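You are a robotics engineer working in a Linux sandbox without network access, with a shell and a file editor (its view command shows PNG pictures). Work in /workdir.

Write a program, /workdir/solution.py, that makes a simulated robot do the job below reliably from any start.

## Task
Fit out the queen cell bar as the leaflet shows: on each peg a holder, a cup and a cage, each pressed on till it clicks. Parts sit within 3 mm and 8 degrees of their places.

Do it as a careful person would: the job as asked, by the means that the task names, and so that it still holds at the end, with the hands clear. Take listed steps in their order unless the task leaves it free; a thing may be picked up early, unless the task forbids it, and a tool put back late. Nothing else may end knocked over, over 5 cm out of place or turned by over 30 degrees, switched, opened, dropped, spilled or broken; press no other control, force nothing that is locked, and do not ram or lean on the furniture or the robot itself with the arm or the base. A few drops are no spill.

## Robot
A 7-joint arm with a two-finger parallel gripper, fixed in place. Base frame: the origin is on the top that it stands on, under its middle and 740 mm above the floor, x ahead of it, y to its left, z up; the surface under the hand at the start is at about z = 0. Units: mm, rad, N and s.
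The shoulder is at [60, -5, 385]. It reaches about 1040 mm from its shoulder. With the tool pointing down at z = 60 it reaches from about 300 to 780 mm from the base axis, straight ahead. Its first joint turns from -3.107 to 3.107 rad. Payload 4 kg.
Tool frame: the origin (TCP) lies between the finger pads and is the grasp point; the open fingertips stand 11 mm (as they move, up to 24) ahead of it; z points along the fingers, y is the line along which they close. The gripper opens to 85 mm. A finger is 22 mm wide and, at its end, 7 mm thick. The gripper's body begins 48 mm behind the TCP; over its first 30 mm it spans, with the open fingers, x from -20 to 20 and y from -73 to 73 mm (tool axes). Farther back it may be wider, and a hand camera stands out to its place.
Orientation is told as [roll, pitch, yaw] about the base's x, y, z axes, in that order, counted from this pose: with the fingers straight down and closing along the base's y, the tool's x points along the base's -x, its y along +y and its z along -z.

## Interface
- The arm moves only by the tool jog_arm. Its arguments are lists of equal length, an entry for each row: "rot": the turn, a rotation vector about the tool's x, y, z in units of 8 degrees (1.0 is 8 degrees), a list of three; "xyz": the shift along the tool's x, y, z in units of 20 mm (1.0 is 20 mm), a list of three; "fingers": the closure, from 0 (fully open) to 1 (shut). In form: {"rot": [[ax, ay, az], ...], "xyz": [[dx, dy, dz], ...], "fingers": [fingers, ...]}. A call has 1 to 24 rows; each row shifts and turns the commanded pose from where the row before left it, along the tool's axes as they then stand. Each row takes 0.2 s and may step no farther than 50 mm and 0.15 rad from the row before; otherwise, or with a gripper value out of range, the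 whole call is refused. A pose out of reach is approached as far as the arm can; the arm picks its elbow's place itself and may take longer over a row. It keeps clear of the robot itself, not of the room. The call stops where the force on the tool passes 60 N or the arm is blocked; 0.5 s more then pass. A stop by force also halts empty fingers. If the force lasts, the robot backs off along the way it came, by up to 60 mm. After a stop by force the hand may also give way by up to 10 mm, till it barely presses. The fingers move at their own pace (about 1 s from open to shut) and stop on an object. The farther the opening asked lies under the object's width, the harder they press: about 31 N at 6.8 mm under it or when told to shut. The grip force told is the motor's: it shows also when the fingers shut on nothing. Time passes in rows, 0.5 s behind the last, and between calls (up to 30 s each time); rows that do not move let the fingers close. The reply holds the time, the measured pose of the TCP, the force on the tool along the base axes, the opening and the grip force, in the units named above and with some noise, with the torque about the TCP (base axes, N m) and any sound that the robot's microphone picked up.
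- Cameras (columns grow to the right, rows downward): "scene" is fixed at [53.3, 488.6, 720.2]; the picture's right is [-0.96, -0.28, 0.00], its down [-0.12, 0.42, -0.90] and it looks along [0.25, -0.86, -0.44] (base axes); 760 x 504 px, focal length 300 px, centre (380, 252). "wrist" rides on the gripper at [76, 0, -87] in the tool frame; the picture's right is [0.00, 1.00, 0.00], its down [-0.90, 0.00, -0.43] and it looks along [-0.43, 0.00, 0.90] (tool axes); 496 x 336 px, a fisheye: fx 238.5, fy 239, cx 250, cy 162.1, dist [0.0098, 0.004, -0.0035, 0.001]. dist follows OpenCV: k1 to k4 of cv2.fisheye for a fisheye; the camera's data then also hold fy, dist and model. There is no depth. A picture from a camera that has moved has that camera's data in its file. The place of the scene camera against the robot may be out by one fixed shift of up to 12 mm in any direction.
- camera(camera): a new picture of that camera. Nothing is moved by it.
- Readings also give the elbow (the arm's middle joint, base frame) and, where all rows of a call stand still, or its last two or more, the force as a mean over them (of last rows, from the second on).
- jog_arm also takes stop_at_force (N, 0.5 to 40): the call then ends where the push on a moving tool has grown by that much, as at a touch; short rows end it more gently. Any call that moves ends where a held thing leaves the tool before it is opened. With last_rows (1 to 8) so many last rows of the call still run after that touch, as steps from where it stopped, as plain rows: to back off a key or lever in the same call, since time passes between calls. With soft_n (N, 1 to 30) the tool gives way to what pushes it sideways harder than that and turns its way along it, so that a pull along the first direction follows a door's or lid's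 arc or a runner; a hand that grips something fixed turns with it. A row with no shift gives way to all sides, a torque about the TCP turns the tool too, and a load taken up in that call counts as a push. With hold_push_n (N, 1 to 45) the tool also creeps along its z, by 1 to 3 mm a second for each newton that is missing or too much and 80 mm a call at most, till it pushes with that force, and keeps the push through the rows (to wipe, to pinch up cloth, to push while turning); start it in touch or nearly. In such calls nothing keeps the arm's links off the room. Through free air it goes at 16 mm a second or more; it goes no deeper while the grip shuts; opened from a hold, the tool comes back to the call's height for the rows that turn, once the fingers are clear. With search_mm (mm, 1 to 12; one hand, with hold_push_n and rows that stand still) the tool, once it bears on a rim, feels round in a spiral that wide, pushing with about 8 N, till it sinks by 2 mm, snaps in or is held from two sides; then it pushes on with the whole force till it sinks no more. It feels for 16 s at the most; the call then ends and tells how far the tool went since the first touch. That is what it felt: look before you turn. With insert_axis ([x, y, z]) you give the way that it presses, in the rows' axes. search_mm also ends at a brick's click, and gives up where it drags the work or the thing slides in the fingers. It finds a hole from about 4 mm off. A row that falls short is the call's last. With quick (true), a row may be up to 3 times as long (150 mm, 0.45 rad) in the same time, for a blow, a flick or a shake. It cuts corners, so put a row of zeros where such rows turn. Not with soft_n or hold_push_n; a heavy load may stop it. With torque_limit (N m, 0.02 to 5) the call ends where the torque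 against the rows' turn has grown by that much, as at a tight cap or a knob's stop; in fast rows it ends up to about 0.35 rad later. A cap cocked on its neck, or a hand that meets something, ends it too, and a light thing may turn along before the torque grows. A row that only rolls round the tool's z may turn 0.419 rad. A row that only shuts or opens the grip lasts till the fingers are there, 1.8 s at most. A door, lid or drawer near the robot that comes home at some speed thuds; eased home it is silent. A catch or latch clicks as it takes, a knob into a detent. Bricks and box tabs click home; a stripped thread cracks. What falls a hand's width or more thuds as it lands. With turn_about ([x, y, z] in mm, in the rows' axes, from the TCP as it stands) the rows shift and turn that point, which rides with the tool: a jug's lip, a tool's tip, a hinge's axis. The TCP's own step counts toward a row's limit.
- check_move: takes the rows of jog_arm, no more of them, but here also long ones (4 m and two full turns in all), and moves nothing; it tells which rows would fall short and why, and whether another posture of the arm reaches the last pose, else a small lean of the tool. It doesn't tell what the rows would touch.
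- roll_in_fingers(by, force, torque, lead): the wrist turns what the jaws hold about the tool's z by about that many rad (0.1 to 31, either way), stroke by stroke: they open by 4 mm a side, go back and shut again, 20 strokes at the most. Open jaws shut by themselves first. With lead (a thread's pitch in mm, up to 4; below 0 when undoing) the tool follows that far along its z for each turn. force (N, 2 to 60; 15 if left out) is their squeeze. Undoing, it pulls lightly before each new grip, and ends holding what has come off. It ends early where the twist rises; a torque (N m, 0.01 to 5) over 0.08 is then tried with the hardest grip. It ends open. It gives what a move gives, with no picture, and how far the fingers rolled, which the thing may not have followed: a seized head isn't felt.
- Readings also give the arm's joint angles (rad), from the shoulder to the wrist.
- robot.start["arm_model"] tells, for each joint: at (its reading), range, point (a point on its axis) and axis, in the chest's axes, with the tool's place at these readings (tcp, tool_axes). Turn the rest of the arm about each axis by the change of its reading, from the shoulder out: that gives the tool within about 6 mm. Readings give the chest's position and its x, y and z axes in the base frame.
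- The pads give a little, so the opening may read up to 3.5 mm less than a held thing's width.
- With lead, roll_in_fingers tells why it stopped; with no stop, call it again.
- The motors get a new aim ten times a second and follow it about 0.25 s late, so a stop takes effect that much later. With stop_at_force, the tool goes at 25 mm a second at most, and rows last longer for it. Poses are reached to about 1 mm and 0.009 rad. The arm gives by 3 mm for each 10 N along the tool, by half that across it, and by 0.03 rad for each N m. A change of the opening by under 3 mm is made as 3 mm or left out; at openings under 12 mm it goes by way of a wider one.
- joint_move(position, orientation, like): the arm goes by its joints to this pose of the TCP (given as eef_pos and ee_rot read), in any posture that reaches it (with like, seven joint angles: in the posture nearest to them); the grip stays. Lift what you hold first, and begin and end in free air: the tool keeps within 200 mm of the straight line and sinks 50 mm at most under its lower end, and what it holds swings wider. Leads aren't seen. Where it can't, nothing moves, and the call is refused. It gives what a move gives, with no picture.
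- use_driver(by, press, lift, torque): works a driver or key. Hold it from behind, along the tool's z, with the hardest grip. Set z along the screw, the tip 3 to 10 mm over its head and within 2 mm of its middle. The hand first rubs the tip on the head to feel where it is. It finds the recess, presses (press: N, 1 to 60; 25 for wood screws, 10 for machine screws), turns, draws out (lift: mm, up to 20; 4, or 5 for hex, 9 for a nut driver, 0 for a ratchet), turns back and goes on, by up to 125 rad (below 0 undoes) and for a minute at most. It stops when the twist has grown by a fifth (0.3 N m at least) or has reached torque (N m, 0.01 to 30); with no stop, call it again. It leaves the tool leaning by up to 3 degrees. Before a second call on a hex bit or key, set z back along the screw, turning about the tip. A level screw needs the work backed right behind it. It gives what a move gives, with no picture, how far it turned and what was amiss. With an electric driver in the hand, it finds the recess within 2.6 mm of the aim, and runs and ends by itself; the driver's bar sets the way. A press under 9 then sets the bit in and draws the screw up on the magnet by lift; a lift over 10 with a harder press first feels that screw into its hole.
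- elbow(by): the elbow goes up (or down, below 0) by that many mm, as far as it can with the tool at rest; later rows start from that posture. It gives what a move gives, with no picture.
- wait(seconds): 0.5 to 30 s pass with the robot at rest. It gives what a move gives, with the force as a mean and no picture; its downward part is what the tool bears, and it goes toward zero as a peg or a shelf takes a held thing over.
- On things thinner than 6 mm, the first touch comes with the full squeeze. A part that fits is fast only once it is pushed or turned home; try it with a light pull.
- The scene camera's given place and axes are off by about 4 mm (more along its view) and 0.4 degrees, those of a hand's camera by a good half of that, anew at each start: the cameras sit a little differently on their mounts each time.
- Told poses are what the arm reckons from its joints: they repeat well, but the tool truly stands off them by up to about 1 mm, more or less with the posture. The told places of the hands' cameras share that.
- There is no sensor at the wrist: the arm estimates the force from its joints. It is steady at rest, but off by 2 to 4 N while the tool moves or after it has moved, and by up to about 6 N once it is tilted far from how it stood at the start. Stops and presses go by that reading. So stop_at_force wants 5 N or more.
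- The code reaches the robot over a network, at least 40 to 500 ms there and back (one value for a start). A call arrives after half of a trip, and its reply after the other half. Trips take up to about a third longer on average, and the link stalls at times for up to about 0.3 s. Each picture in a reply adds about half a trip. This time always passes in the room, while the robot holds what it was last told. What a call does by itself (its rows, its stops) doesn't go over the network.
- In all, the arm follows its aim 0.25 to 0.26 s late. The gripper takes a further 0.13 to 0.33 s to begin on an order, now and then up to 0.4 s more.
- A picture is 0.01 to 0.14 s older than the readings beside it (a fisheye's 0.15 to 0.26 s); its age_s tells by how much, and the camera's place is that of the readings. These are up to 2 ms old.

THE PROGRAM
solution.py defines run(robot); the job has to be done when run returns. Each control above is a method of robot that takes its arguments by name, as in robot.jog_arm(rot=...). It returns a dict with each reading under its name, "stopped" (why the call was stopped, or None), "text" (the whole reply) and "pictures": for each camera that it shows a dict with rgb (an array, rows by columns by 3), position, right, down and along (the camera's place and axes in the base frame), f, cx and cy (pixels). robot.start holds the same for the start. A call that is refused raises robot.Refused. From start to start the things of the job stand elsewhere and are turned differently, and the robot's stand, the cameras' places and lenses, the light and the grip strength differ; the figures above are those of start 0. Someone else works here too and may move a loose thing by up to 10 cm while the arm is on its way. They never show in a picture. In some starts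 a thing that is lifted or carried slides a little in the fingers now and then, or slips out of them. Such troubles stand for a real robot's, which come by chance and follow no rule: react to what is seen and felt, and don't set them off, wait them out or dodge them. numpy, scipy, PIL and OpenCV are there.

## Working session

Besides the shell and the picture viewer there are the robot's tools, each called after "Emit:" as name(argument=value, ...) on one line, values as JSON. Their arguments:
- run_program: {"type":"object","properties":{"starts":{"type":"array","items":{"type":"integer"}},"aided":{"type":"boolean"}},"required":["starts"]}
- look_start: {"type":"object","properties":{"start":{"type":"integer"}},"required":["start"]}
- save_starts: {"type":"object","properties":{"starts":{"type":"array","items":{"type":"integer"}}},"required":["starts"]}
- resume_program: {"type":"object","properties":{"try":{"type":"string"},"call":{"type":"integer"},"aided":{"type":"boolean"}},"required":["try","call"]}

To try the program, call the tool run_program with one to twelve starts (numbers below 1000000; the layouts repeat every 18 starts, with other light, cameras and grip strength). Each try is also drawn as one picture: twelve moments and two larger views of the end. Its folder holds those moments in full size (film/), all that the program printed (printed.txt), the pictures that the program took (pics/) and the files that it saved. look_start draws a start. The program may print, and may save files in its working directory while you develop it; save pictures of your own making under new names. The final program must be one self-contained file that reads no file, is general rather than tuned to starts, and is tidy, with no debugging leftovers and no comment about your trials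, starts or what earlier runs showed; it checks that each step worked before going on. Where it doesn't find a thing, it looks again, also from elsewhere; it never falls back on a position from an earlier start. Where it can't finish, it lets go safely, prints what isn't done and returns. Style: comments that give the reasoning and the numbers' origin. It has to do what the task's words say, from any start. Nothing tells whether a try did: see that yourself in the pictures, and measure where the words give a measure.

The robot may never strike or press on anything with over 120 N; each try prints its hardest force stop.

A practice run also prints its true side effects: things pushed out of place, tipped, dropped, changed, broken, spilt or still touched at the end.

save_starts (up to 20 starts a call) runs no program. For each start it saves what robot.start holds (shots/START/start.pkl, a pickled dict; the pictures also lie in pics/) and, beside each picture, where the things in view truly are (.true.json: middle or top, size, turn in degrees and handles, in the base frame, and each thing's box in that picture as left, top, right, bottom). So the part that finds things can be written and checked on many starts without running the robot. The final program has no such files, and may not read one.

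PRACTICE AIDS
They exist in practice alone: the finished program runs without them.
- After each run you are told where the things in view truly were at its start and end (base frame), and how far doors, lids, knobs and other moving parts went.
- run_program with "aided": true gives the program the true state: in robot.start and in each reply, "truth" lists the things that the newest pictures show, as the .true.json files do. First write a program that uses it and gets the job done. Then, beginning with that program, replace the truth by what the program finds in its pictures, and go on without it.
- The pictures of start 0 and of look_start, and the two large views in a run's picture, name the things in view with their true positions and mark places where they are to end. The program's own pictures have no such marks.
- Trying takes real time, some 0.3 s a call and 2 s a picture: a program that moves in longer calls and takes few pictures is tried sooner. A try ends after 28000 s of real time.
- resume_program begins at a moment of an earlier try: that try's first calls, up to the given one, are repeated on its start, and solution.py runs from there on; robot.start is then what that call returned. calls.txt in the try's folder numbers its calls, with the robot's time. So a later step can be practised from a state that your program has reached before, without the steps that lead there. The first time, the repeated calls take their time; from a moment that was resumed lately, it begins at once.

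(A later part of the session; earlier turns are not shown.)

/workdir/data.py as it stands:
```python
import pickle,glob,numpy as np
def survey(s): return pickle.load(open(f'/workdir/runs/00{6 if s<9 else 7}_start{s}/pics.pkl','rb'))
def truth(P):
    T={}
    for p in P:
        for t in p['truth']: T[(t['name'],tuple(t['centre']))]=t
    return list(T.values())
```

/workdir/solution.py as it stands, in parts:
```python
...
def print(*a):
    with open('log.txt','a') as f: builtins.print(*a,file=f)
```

View /workdir/tmp/m.png

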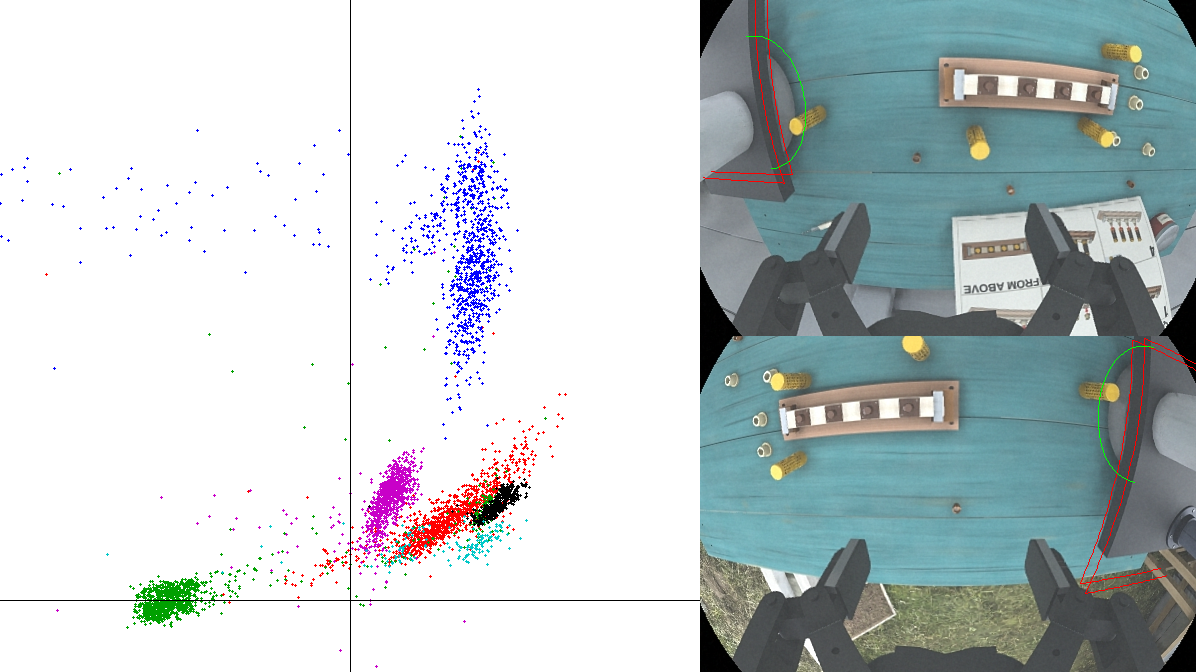

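```bash
cd /workdir; mkdir -p src; cat > src/a_head.py <<'E'
"""Fit out the queen cell bar: four holders, then four cups, then four cages, as the leaflet numbers them.

The scene camera finds the bar roughly. The hand camera then measures the bar and its own mounting error
on the nail heads beside the pegs, and maps the table. Each part is looked at again just before it is
taken, lowered on to its place under a force guard, pressed till it snaps and looked at once more.
A part that can be taken only with a leaning hand (far off, close to the robot, or fallen over) is first
stood on a free spot and then taken from straight above.

Lengths are in mm, angles in rad and forces in N, all in the base frame unless a name says otherwise.
"""
from dataclasses import dataclass

import cv2
import numpy as np
from scipy import ndimage
from scipy.optimize import least_squares
from scipy.spatial.transform import Rotation

UP = np.array([0.0, 0.0, 1.0])

# The bar, measured in rectified pictures: a white lath with four brown plates, clamped on a board.
PITCH = 54.0
PEG_OFFSETS = PITCH * np.array([-1.5, -0.5, 0.5, 1.5])
PLATE_Z = 36.0
NAILS = np.array([[s + 10.0 * k, 9.0 * k] for s in PEG_OFFSETS for k in (-1, 1)])
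# Its outline as boxes: middle along the bar, half length, half width, height. Board, lath, two clamps.
BAR_BOXES = ((0, 138, 33, 10), (0, 124, 13, 36), (-116, 14, 20, 41), (116, 14, 20, 41))

# The leaflet is an A3 sheet that leans back on a stand.
LEAFLET_HALF_LENGTH, LEAFLET_DEPTH, LEAFLET_HEIGHT, LEAFLET_LEAN = 210.0, 195.0, 265.0, np.radians(25)


@dataclass(frozen=True)
class Kind:
    """A kind of part: a stack of cylinders, with heights counted from its foot."""
    name: str
    sections: tuple     # (from, to, radius) of each cylinder
    chroma: tuple       # log(R/G), log(G/B) after white balance
    grip_z: float       # where the fingertips go
    grip_width: float   # its width there
    mouth_z: float      # the foot's height over the plate when it meets the rim of its place
    seat_z: float       # the foot's height over the plate when it is home

    @property
    def height(self):
        return self.sections[-1][1]

    @property
    def radius(self):
        return max(r for _, _, r in self.sections)


HOLDER = Kind("holder", ((0, 4, 12.3), (4, 20, 9.8)), (0.06, 0.17), 6.0, 19.5, 8.0, 0.0)
CUP = Kind("cup", ((0, 8, 4.6), (8, 17, 6.0)), (0.22, 0.18), 10.0, 12.0, 20.0, 12.5)
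CAGE = Kind("cage", ((0, 72, 12.5),), (0.20, 0.60), 48.0, 24.5, 20.0, 4.0)
KINDS = (HOLDER, CUP, CAGE)


def unit(v):
    return v / np.linalg.norm(v)


def heading(angle):
    """The level unit vector at this angle from the base's x."""
    return np.array([np.cos(angle), np.sin(angle), 0.0])


def turn(rotvec):
    return Rotation.from_rotvec(rotvec).as_matrix()


def angle_between(a, b):
    return float(np.arccos(np.clip(a @ b, -1, 1)))


@dataclass(eq=False)
class Part:
    """A part somewhere: its middle, and its axis from foot to top."""
    kind: Kind
    middle: np.ndarray
    axis: np.ndarray

    def at(self, height):
        """The point on the axis at this height over the foot."""
        return self.middle + (height - self.kind.height / 2) * self.axis

    def rims(self, count=24):
        """Points round both ends of each cylinder: [section, point, xyz]."""
        u = unit(np.cross(self.axis, (0.6, 0.48, 0.64)))
        v = np.cross(self.axis, u)
        t = np.linspace(0, 2 * np.pi, count, endpoint=False)[:, None]
        circle = np.cos(t) * u + np.sin(t) * v
        return np.array([np.vstack([self.at(low) + r * circle, self.at(high) + r * circle])
                         for low, high, r in self.kind.sections])


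@dataclass
class Frame:
    """A frame on the table: the bar's (at its middle) or the leaflet's (at the middle of its foot)."""
    x: float
    y: float
    yaw: float

    def point(self, along, across=0.0, z=0.0):
        c, s = np.cos(self.yaw), np.sin(self.yaw)
        along, across, z = np.broadcast_arrays(along, across, z)
        return np.stack([self.x + c * along - s * across, self.y + s * along + c * across, z], axis=-1)

    def local(self, points):
        """Along, across and height of points given in the base frame."""
        c, s = np.cos(self.yaw), np.sin(self.yaw)
        dx, dy = points[..., 0] - self.x, points[..., 1] - self.y
        return c * dx + s * dy, c * dy - s * dx, points[..., 2]
E
cat > src/b_view.py <<'E'


# ---------------------------------------------------------------------------------------------- pictures

class View:
    """A picture and its camera. `mount` corrects the told pose: a shift and a turn in the camera's axes."""

    def __init__(self, picture, mount=np.zeros(6)):
        self.picture = picture
        u, _, vt = np.linalg.svd(np.array([picture[k] for k in ("right", "down", "along")], float).T)
        self.told_axes = u @ vt
        self.set_mount(mount)
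        self.focal = np.array([picture["f"], picture.get("fy", picture["f"])], float)
        self.centre = np.array([picture["cx"], picture["cy"]], float)
        self.fisheye = picture.get("dist") if picture.get("model") == "fisheye" else None
        rgb = np.asarray(picture["rgb"], np.float32) + 1
        rows, columns = rgb.shape[:2]
        # The gripper's grey palm fills the bottom middle of every hand picture and serves as a grey card.
        # The scene picture has none, and is taken as it is.
        if self.fisheye is None:
            grey = np.full(3, rgb.mean() / 2)
        else:
            grey = rgb[rows - 12:, columns * 2 // 5:columns * 3 // 5].mean(axis=(0, 1))
        self.rgb = (rgb / grey).astype(np.float32)
        logs = np.log(cv2.GaussianBlur(self.rgb, (0, 0), 0.7))
        self.chroma = logs[..., :2] - logs[..., 1:]
        # The teal table's log(R/G) is about -0.3; that of everything on it is 0 or more.
        self.table = self.chroma[..., 0] < -0.14

    def set_mount(self, mount):
        self.position = np.asarray(self.picture["position"], float) + self.told_axes @ mount[:3]
        self.axes = self.told_axes @ turn(mount[3:])

    def _stretch(self, theta):
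        return np.polyval([*self.fisheye[::-1], 1.0], theta * theta)

    def project(self, points):
        v = (points - self.position) @ self.axes
        if self.fisheye is None:
            return v[..., :2] / np.maximum(v[..., 2:], 1.0) * self.focal + self.centre
        r = np.hypot(v[..., 0], v[..., 1]) + 1e-9
        theta = np.arctan2(r, v[..., 2])
        return v[..., :2] * (theta * self._stretch(theta) / r)[..., None] * self.focal + self.centre

    def on_level(self, pixels, z):
        """Where the hand camera's rays through these pixels reach the height z."""
        m = (np.asarray(pixels, float) - self.centre) / self.focal
        r = np.linalg.norm(m, axis=-1, keepdims=True) + 1e-9
        theta = r / self._stretch(r / self._stretch(r))
        rays = np.concatenate([m / r * np.sin(theta), np.cos(theta)], axis=-1) @ self.axes.T
        return self.position + rays * (z - self.position[2]) / np.minimum(rays[..., 2:], -1e-3)

    def seen_at(self, image, points):
        """The values of an image of this view at a 2-D array of points; 0 outside the picture."""
        return sample(image, self.project(points))

    def paint(self, hulls):
        """The mask of some convex bodies, each given by points on it."""
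        mask = np.zeros(self.table.shape, np.uint8)
        for points in hulls:
            corners = np.round(self.project(points) * 16).astype(np.int32)
            cv2.fillConvexPoly(mask, cv2.convexHull(corners), 1, shift=4)
        return mask > 0


def sample(image, pixels):
    pixels = pixels.astype(np.float32)
    return cv2.remap(image.astype(np.float32), pixels[..., 0], pixels[..., 1], cv2.INTER_LINEAR)


def grown(mask, pixels):
    kernel = cv2.getStructuringElement(cv2.MORPH_ELLIPSE, (2 * pixels + 1,) * 2)
    return cv2.dilate(mask.astype(np.uint8), kernel) > 0


def peak_offset(before, at, after):
    """Where a parabola through three evenly spaced values peaks, in steps from the middle one."""
    return np.clip(0.5 * (before - after) / np.minimum(before + after - 2 * at, -1e-9), -0.5, 0.5)
E
cat > src/c_bar.py <<'E'


# ----------------------------------------------------------------------------------------------- the bar

def find_bar(view, around, reach, yaws, step):
    """Search for the lath's pattern of brown and white within `reach` of a frame; None if it isn't there."""
    best_score, best = 6.0, None        # the pattern has 8 edges, worth 1 each; other things score up to 5
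    plate, gap = round(20 / step), round(PITCH / 2 / step)
    ticks = step * np.arange(-round((reach + 130) / step), round((reach + 130) / step) + 1)
    along, across = np.meshgrid(ticks, ticks[np.abs(ticks) < reach + 15])
    for yaw in yaws:
        frame = Frame(around.x, around.y, around.yaw + yaw)
        rgb = view.seen_at(view.rgb, frame.point(along, across, PLATE_Z - 1)) + 0.05
        red, green, blue = cv2.split(np.log(cv2.blur(rgb, (plate, round(24 / step)))))
        warmth, light = red - green, (green + blue) / 2
        edges = sum(np.tanh((np.roll(light, k, 1) - light) / 0.4) * (np.abs(np.roll(warmth, k, 1) - 0.04) < 0.18)
                    for k in (-gap, gap)) * np.clip(warmth / 0.06, 0, 1)
        score = sum(np.roll(edges, round(s / step), 1) for s in PEG_OFFSETS) * (np.abs(along) < reach)
        at = np.unravel_index(score.argmax(), score.shape)
        if score[at] > best_score:
            best_score, best = score[at], Frame(*frame.point(along[at], across[at])[:2], frame.yaw)
    return best


def find_nails(view, bar):
    """The nail heads that a close view shows, as (number, pixel). `bar` may be off by 7 mm and 2 degrees."""
    step = 0.25
    along, across = np.meshgrid(np.arange(-104, 104, step), np.arange(-24, 24, step))
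    light = np.log(view.seen_at(view.rgb.mean(axis=2), bar.point(along, across, PLATE_Z)) + 0.05)
    # A nail head, 2 mm wide, is brighter than its surroundings in every direction: the weaker of the two
    # curvatures tells it from the plates' edges. It also lies on a dark plate.
    xx, yy, xy = (ndimage.gaussian_filter(light, 0.8 / step, order=o) for o in ((0, 2), (2, 0), (1, 1)))
    spot = np.maximum(-(xx + yy) / 2 - np.hypot((xx - yy) / 2, xy), 0) / step ** 2

    def cells(points):
        return tuple(np.round((points[..., k] - grid[0, 0]) / step).astype(int)
                     for k, grid in ((1, across), (0, along)))

    # First the eight together, so that a glint can't pass for one of them.
    slack = np.sqrt(ndimage.maximum_filter(spot, 5))
    shifts = np.mgrid[-8:8.1:0.5, -8:8.1:0.5].reshape(2, -1).T
    patterns = np.array([NAILS @ turn(yaw * UP)[:2, :2].T * scale + shifts[:, None]
                         for yaw in np.radians(np.arange(-2.4, 2.5, 0.3))
                         for scale in (0.98, 0.99, 1.0, 1.01, 1.02)]).reshape(-1, len(NAILS), 2)
    pattern = patterns[slack[cells(patterns)].sum(axis=1).argmax()]
    nails = []
    for number, (row, column) in enumerate(zip(*cells(pattern))):
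        patch = spot[row - 6:row + 7, column - 6:column + 7]
        i, j = np.unravel_index(patch.argmax(), patch.shape)
        if 0 < i < 12 and 0 < j < 12 and patch[i, j] > 0.012:
            s = along[0, column - 6 + j] + step * peak_offset(*patch[i, j - 1:j + 2])
            t = across[row - 6 + i, 0] + step * peak_offset(*patch[i - 1:i + 2, j])
            nails.append((number, view.project(bar.point(s, t, PLATE_Z))))
    return nails


def calibrate(views, bar):
    """Fit the bar's frame and the hand camera's mounting error to the nails, seen with the hand turned
    different ways. Returns both, or None if fewer than three views agree."""
    sightings = [(view, find_nails(view, bar)) for view in views]
    sightings = [(view, NAILS[[n for n, _ in nails]], np.array([pixel for _, pixel in nails]))
                 for view, nails in sightings if nails]
    spread = np.array([2.5] * 3 + [0.004] * 3)      # how far the hand camera is said to be off

    def misses(x):
        for view, nails, pixels in sightings:
            view.set_mount(x[:6] * spread)
            yield view.project(Frame(*x[6:]).point(*nails.T, PLATE_Z)) - pixels

    fit = least_squares(lambda x: np.concatenate([x[:6], *(m.ravel() / 0.4 for m in misses(x))]),
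                        [0] * 6 + [bar.x, bar.y, bar.yaw], loss="soft_l1", x_scale=[1] * 8 + [0.01])
    if sum(np.sum(np.linalg.norm(m, axis=1) < 1.2) >= 3 for m in misses(fit.x)) < 3:
        return None
    return Frame(*fit.x[6:]), fit.x[:6] * spread
E
cat > build.sh <<'E'
#!/bin/bash
# build.sh -> lib.py (clean program); build.sh dev [extra] -> solution.py with logging; build.sh final -> clean solution.py
cd /workdir; cat src/[a-y]_*.py > lib.py
if [ "$1" = dev ]; then cat lib.py dev_tail.py $2 > solution.py; fi
if [ "$1" = final ]; then cp lib.py solution.py; fi
E
chmod +x build.sh; ./build.sh
cat > t_cal.py <<'E'
from lib import *
from data import *
import time
np.set_printoptions(precision=2,suppress=True,linewidth=200)
out={}
for s in range(18):
    P=survey(s); t=time.time()
    b0=find_bar(View(P[0]),Frame(450,130,0),450,np.radians(np.arange(-90,90,4)),3.0)
    b1=find_bar(View(P[1]),b0,50,np.radians(np.arange(-8,8.1,1)),1.0)
    V=[View(P[i]) for i in (4,7,8,9)]
    N=[find_nails(v,b1) for v in V]
    b,m=calibrate(V,b1); out[s]=(b,m)
    E=[np.array([v.project(b.point(*NAILS[n],PLATE_Z))-px for n,px in nn]) for v,nn in zip(V,N)]
    f=lambda b:np.array([b.x,b.y,np.degrees(b.yaw)])
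    print(s,(f(b0)-f(b)).round(),(f(b1)-f(b)).round(1),f(b),m[:3],(m[3:]*1000).round(1),[(len(e),round(float(np.median(np.linalg.norm(e,axis=1))),2)) for e in E],round(time.time()-t,1))
pickle.dump(out,open('cal.pkl','wb'))
E
python t_cal.py
```

```text
0 [ 0. 10.  2.] [ 1.   3.8 -0.1] [499.96  64.9    0.06] [ 1.43 -0.43  0.16] [-0.6  2.1  4.6] [(8, 0.19), (7, 0.25), (6, 0.22), (8, 0.18)] 1.0
1 [-2. 11. -2.] [-0.1  3.1  0.2] [499.49  15.22  -0.18] [ 1.61 -2.63 -0.02] [-0.6  1.1  2.5] [(8, 0.3), (8, 0.21), (6, 0.16), (8, 0.26)] 0.8
2 [-0. -3. -2.] [0.9 3.  0.1] [450.28 -35.13  -0.1 ] [ 0.24  0.27 -0.8 ] [2.6 4.7 2.3] [(8, 0.14), (7, 0.2), (6, 0.2), (8, 0.15)] 0.8
3 [-15.  -1.   1.] [0.9 3.7 0. ] [307.18 399.37  44.97] [ 1.11  3.21 -1.83] [-1.7  1.1 -1.7] [(8, 0.1), (7, 0.21), (6, 0.18), (8, 0.11)] 0.8
4 [-1. -2. -2.] [ 2.9  1.3 -0. ] [501.1   15.89   0.05] [-0.59  0.37  1.81] [-1.4  2.  -0.5] [(8, 0.2), (7, 0.21), (6, 0.28), (8, 0.23)] 0.9
5 [-5.  5.  2.] [ 3.4 -1.1  0.1] [499.96 114.71  -0.09] [-2.36  1.18 -1.17] [-1.2  0.1  0.8] [(8, 0.23), (7, 0.15), (6, 0.14), (8, 0.17)] 0.9
6 [-1.  8. -2.] [ 6.6  2.5 -0. ] [449.4   64.58   0.01] [0.7  1.87 1.57] [-4.5  0.1  2.9] [(8, 0.15), (8, 0.14), (6, 0.31), (8, 0.17)] 0.8
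7 [-5. 18. -2.] [-0.1  0.6 -0.1] [499.73  14.83   0.08] [-1.54 -0.77 -4.38] [-2.4  4.8  2.5] [(7, 0.3), (5, 0.33), (6, 0.35), (7, 0.46)] 0.8
8 [-1. 21.  2.] [ 0.7 -1.8  0.1] [499.63  14.46  -0.08] [-1.42  0.08 -4.29] [-1.2 -0.3  1.7] [(8, 0.26), (5, 0.47), (6, 0.3), (7, 0.31)] 0.8
9 [-13.  11.   2.] [0.8 0.2 0.1] [499.42 114.09  -0.08] [-0.38 -1.67 -0.17] [-0.3  1.4 -3.3] [(8, 0.2), (7, 0.22), (6, 0.19), (8, 0.24)] 0.8
10 [ 4. 14. -2.] [ 3.7 -1.4  0.1] [499.84  15.49  -0.08] [-1.27 -1.79  4.73] [-1.7  0.   0.2] [(8, 0.29), (8, 0.31), (6, 0.24), (8, 0.29)] 0.8
11 [-2.  7.  2.] [ 0.3 -0.5 -0.1] [449.51  15.31   0.12] [-1.31 -1.56 -2.2 ] [-2.3  0.7 -0.7] [(8, 0.23), (7, 0.34), (6, 0.16), (8, 0.17)] 0.9
12 [-14.  -3.   1.] [ 1.8  2.  -0.1] [378.27 328.73  45.06] [-1.52  1.9  -4.84] [-2.5  3.9 -1.2] [(8, 0.24), (7, 0.14), (6, 0.2), (8, 0.24)] 0.9
13 [-1. -5. -2.] [-0.4  0.7 -0.1] [450.66 114.34   0.06] [-2.39 -0.35 -3.12] [ 0.8  7.5 -3.9] [(8, 0.19), (7, 0.24), (6, 0.25), (8, 0.24)] 0.9
14 [ 8. -7.  2.] [-0.9  4.6 -0.9] [499.86 114.54  -0.07] [ 1.79 -1.49 -3.89] [ 0.7  5.3 -8.5] [(8, 0.23), (6, 0.3), (6, 0.41), (8, 0.31)] 0.9
15 [-1.  4.  1.] [-1.4  5.1  0.3] [379.07 258.73  44.69] [ 2.96 -0.38  4.22] [-0.4  1.3  5.4] [(8, 0.22), (7, 0.14), (6, 0.15), (8, 0.12)] 1.0
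16 [ 7.  4. -2.] [1.8 1.4 0. ] [450.09  65.28  -0.05] [ 0.22 -0.22 -3.06] [-1.7  2.1 -1.1] [(8, 0.16), (8, 0.33), (6, 0.29), (8, 0.2)] 1.0
17 [-1. -4. -2.] [ 3.3 -0.3  0.1] [501.   114.57  -0.13] [ 0.57 -0.65  1.33] [-1.5 -2.8  4.8] [(8, 0.25), (6, 0.13), (6, 0.33), (8, 0.26)] 0.9
```

```bash
cd /workdir && ls && cat build.sh && cat src/a_head.py src/b_view.py src/c_bar.py
```

```text
ba0.py
bar0.py
base.py
build.sh
cal.pkl
cam.py
data.py
lay.py
lib.py
mc.py
mont.py
mp.py
pics
runs
shots
solution.py
src
start0
t_cal.py
tmp
#!/bin/bash
# build.sh -> lib.py (clean program); build.sh dev [extra] -> solution.py with logging; build.sh final -> clean solution.py
cd /workdir; cat src/[a-y]_*.py > lib.py
if [ "$1" = dev ]; then cat lib.py dev_tail.py $2 > solution.py; fi
if [ "$1" = final ]; then cp lib.py solution.py; fi
"""Fit out the queen cell bar: four holders, then four cups, then four cages, as the leaflet numbers them.

The scene camera finds the bar roughly. The hand camera then measures the bar and its own mounting error
on the nail heads beside the pegs, and maps the table. Each part is looked at again just before it is
taken, lowered on to its place under a force guard, pressed till it snaps and looked at once more.
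A part that can be taken only with a leaning hand (far off, close to the robot, or fallen over) is first
stood on a free spot and then taken from straight above.

Lengths are in mm, angles in rad and forces in N, all in the base frame unless a name says otherwise.
"""
from dataclasses import dataclass

import cv2
import numpy as np
from scipy import ndimage
from scipy.optimize import least_squares
from scipy.spatial.transform import Rotation

UP = np.array([0.0, 0.0, 1.0])

# The bar, measured in rectified pictures: a white lath with four brown plates, clamped on a board.
PITCH = 54.0
PEG_OFFSETS = PITCH * np.array([-1.5, -0.5, 0.5, 1.5])
PLATE_Z = 36.0
NAILS = np.array([[s + 10.0 * k, 9.0 * k] for s in PEG_OFFSETS for k in (-1, 1)])
# Its outline as boxes: middle along the bar, half length, half width, height. Board, lath, two clamps.
BAR_BOXES = ((0, 138, 33, 10), (0, 124, 13, 36), (-116, 14, 20, 41), (116, 14, 20, 41))

# The leaflet is an A3 sheet that leans back on a stand.
LEAFLET_HALF_LENGTH, LEAFLET_DEPTH, LEAFLET_HEIGHT, LEAFLET_LEAN = 210.0, 195.0, 265.0, np.radians(25)


@dataclass(frozen=True)
class Kind:
    """A kind of part: a stack of cylinders, with heights counted from its foot."""
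    name: str
    sections: tuple     # (from, to, radius) of each cylinder
    chroma: tuple       # log(R/G), log(G/B) after white balance
    grip_z: float       # where the fingertips go
    grip_width: float   # its width there
    mouth_z: float      # the foot's height over the plate when it meets the rim of its place
    seat_z: float       # the foot's height over the plate when it is home

    @property
    def height(self):
        return self.sections[-1][1]

    @property
    def radius(self):
        return max(r for _, _, r in self.sections)


HOLDER = Kind("holder", ((0, 4, 12.3), (4, 20, 9.8)), (0.06, 0.17), 6.0, 19.5, 8.0, 0.0)
CUP = Kind("cup", ((0, 8, 4.6), (8, 17, 6.0)), (0.22, 0.18), 10.0, 12.0, 20.0, 12.5)
CAGE = Kind("cage", ((0, 72, 12.5),), (0.20, 0.60), 48.0, 24.5, 20.0, 4.0)
KINDS = (HOLDER, CUP, CAGE)


def unit(v):
    return v / np.linalg.norm(v)


def heading(angle):
    """The level unit vector at this angle from the base's x."""
    return np.array([np.cos(angle), np.sin(angle), 0.0])


def turn(rotvec):
    return Rotation.from_rotvec(rotvec).as_matrix()


def angle_between(a, b):
    return float(np.arccos(np.clip(a @ b, -1, 1)))


@dataclass(eq=False)
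class Part:
    """A part somewhere: its middle, and its axis from foot to top."""
    kind: Kind
    middle: np.ndarray
    axis: np.ndarray

    def at(self, height):
        """The point on the axis at this height over the foot."""
        return self.middle + (height - self.kind.height / 2) * self.axis

    def rims(self, count=24):
        """Points round both ends of each cylinder: [section, point, xyz]."""
        u = unit(np.cross(self.axis, (0.6, 0.48, 0.64)))
        v = np.cross(self.axis, u)
        t = np.linspace(0, 2 * np.pi, count, endpoint=False)[:, None]
        circle = np.cos(t) * u + np.sin(t) * v
        return np.array([np.vstack([self.at(low) + r * circle, self.at(high) + r * circle])
                         for low, high, r in self.kind.sections])


@dataclass
class Frame:
    """A frame on the table: the bar's (at its middle) or the leaflet's (at the middle of its foot)."""
    x: float
    y: float
    yaw: float

    def point(self, along, across=0.0, z=0.0):
        c, s = np.cos(self.yaw), np.sin(self.yaw)
        along, across, z = np.broadcast_arrays(along, across, z)
        return np.stack([self.x + c * along - s * across, self.y + s * along + c * across, z], axis=-1)

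    def local(self, points):
        """Along, across and height of points given in the base frame."""
        c, s = np.cos(self.yaw), np.sin(self.yaw)
        dx, dy = points[..., 0] - self.x, points[..., 1] - self.y
        return c * dx + s * dy, c * dy - s * dx, points[..., 2]


# ---------------------------------------------------------------------------------------------- pictures

class View:
    """A picture and its camera. `mount` corrects the told pose: a shift and a turn in the camera's axes."""

    def __init__(self, picture, mount=np.zeros(6)):
        self.picture = picture
        u, _, vt = np.linalg.svd(np.array([picture[k] for k in ("right", "down", "along")], float).T)
        self.told_axes = u @ vt
        self.set_mount(mount)
        self.focal = np.array([picture["f"], picture.get("fy", picture["f"])], float)
        self.centre = np.array([picture["cx"], picture["cy"]], float)
        self.fisheye = picture.get("dist") if picture.get("model") == "fisheye" else None
        rgb = np.asarray(picture["rgb"], np.float32) + 1
        rows, columns = rgb.shape[:2]
        # The gripper's grey palm fills the bottom middle of every hand picture and serves as a grey card.
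        # The scene picture has none, and is taken as it is.
        if self.fisheye is None:
            grey = np.full(3, rgb.mean() / 2)
        else:
            grey = rgb[rows - 12:, columns * 2 // 5:columns * 3 // 5].mean(axis=(0, 1))
        self.rgb = (rgb / grey).astype(np.float32)
        logs = np.log(cv2.GaussianBlur(self.rgb, (0, 0), 0.7))
        self.chroma = logs[..., :2] - logs[..., 1:]
        # The teal table's log(R/G) is about -0.3; that of everything on it is 0 or more.
        self.table = self.chroma[..., 0] < -0.14

    def set_mount(self, mount):
        self.position = np.asarray(self.picture["position"], float) + self.told_axes @ mount[:3]
        self.axes = self.told_axes @ turn(mount[3:])

    def _stretch(self, theta):
        return np.polyval([*self.fisheye[::-1], 1.0], theta * theta)

    def project(self, points):
        v = (points - self.position) @ self.axes
        if self.fisheye is None:
            return v[..., :2] / np.maximum(v[..., 2:], 1.0) * self.focal + self.centre
        r = np.hypot(v[..., 0], v[..., 1]) + 1e-9
        theta = np.arctan2(r, v[..., 2])
        return v[..., :2] * (theta * self._stretch(theta) / r)[..., None] * self.focal + self.centre

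    def on_level(self, pixels, z):
        """Where the hand camera's rays through these pixels reach the height z."""
        m = (np.asarray(pixels, float) - self.centre) / self.focal
        r = np.linalg.norm(m, axis=-1, keepdims=True) + 1e-9
        theta = r / self._stretch(r / self._stretch(r))
        rays = np.concatenate([m / r * np.sin(theta), np.cos(theta)], axis=-1) @ self.axes.T
        return self.position + rays * (z - self.position[2]) / np.minimum(rays[..., 2:], -1e-3)

    def seen_at(self, image, points):
        """The values of an image of this view at a 2-D array of points; 0 outside the picture."""
        return sample(image, self.project(points))

    def paint(self, hulls):
        """The mask of some convex bodies, each given by points on it."""
        mask = np.zeros(self.table.shape, np.uint8)
        for points in hulls:
            corners = np.round(self.project(points) * 16).astype(np.int32)
            cv2.fillConvexPoly(mask, cv2.convexHull(corners), 1, shift=4)
        return mask > 0


def sample(image, pixels):
    pixels = pixels.astype(np.float32)
    return cv2.remap(image.astype(np.float32), pixels[..., 0], pixels[..., 1], cv2.INTER_LINEAR)


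def grown(mask, pixels):
    kernel = cv2.getStructuringElement(cv2.MORPH_ELLIPSE, (2 * pixels + 1,) * 2)
    return cv2.dilate(mask.astype(np.uint8), kernel) > 0


def peak_offset(before, at, after):
    """Where a parabola through three evenly spaced values peaks, in steps from the middle one."""
    return np.clip(0.5 * (before - after) / np.minimum(before + after - 2 * at, -1e-9), -0.5, 0.5)


# ----------------------------------------------------------------------------------------------- the bar

def find_bar(view, around, reach, yaws, step):
    """Search for the lath's pattern of brown and white within `reach` of a frame; None if it isn't there."""
    best_score, best = 6.0, None        # the pattern has 8 edges, worth 1 each; other things score up to 5
    plate, gap = round(20 / step), round(PITCH / 2 / step)
    ticks = step * np.arange(-round((reach + 130) / step), round((reach + 130) / step) + 1)
    along, across = np.meshgrid(ticks, ticks[np.abs(ticks) < reach + 15])
    for yaw in yaws:
        frame = Frame(around.x, around.y, around.yaw + yaw)
        rgb = view.seen_at(view.rgb, frame.point(along, across, PLATE_Z - 1)) + 0.05
        red, green, blue = cv2.split(np.log(cv2.blur(rgb, (plate, round(24 / step)))))
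        warmth, light = red - green, (green + blue) / 2
        edges = sum(np.tanh((np.roll(light, k, 1) - light) / 0.4) * (np.abs(np.roll(warmth, k, 1) - 0.04) < 0.18)
                    for k in (-gap, gap)) * np.clip(warmth / 0.06, 0, 1)
        score = sum(np.roll(edges, round(s / step), 1) for s in PEG_OFFSETS) * (np.abs(along) < reach)
        at = np.unravel_index(score.argmax(), score.shape)
        if score[at] > best_score:
            best_score, best = score[at], Frame(*frame.point(along[at], across[at])[:2], frame.yaw)
    return best


def find_nails(view, bar):
    """The nail heads that a close view shows, as (number, pixel). `bar` may be off by 7 mm and 2 degrees."""
    step = 0.25
    along, across = np.meshgrid(np.arange(-104, 104, step), np.arange(-24, 24, step))
    light = np.log(view.seen_at(view.rgb.mean(axis=2), bar.point(along, across, PLATE_Z)) + 0.05)
    # A nail head, 2 mm wide, is brighter than its surroundings in every direction: the weaker of the two
    # curvatures tells it from the plates' edges. It also lies on a dark plate.
    xx, yy, xy = (ndimage.gaussian_filter(light, 0.8 / step, order=o) for o in ((0, 2), (2, 0), (1, 1)))
    spot = np.maximum(-(xx + yy) / 2 - np.hypot((xx - yy) / 2, xy), 0) / step ** 2

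    def cells(points):
        return tuple(np.round((points[..., k] - grid[0, 0]) / step).astype(int)
                     for k, grid in ((1, across), (0, along)))

    # First the eight together, so that a glint can't pass for one of them.
    slack = np.sqrt(ndimage.maximum_filter(spot, 5))
    shifts = np.mgrid[-8:8.1:0.5, -8:8.1:0.5].reshape(2, -1).T
    patterns = np.array([NAILS @ turn(yaw * UP)[:2, :2].T * scale + shifts[:, None]
                         for yaw in np.radians(np.arange(-2.4, 2.5, 0.3))
                         for scale in (0.98, 0.99, 1.0, 1.01, 1.02)]).reshape(-1, len(NAILS), 2)
    pattern = patterns[slack[cells(patterns)].sum(axis=1).argmax()]
    nails = []
    for number, (row, column) in enumerate(zip(*cells(pattern))):
        patch = spot[row - 6:row + 7, column - 6:column + 7]
        i, j = np.unravel_index(patch.argmax(), patch.shape)
        if 0 < i < 12 and 0 < j < 12 and patch[i, j] > 0.012:
            s = along[0, column - 6 + j] + step * peak_offset(*patch[i, j - 1:j + 2])
            t = across[row - 6 + i, 0] + step * peak_offset(*patch[i - 1:i + 2, j])
            nails.append((number, view.project(bar.point(s, t, PLATE_Z))))
    return nails


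def calibrate(views, bar):
    """Fit the bar's frame and the hand camera's mounting error to the nails, seen with the hand turned
    different ways. Returns both, or None if fewer than three views agree."""
    sightings = [(view, find_nails(view, bar)) for view in views]
    sightings = [(view, NAILS[[n for n, _ in nails]], np.array([pixel for _, pixel in nails]))
                 for view, nails in sightings if nails]
    spread = np.array([2.5] * 3 + [0.004] * 3)      # how far the hand camera is said to be off

    def misses(x):
        for view, nails, pixels in sightings:
            view.set_mount(x[:6] * spread)
            yield view.project(Frame(*x[6:]).point(*nails.T, PLATE_Z)) - pixels

    fit = least_squares(lambda x: np.concatenate([x[:6], *(m.ravel() / 0.4 for m in misses(x))]),
                        [0] * 6 + [bar.x, bar.y, bar.yaw], loss="soft_l1", x_scale=[1] * 8 + [0.01])
    if sum(np.sum(np.linalg.norm(m, axis=1) < 1.2) >= 3 for m in misses(fit.x)) < 3:
        return None
    return Frame(*fit.x[6:]), fit.x[:6] * spread
```

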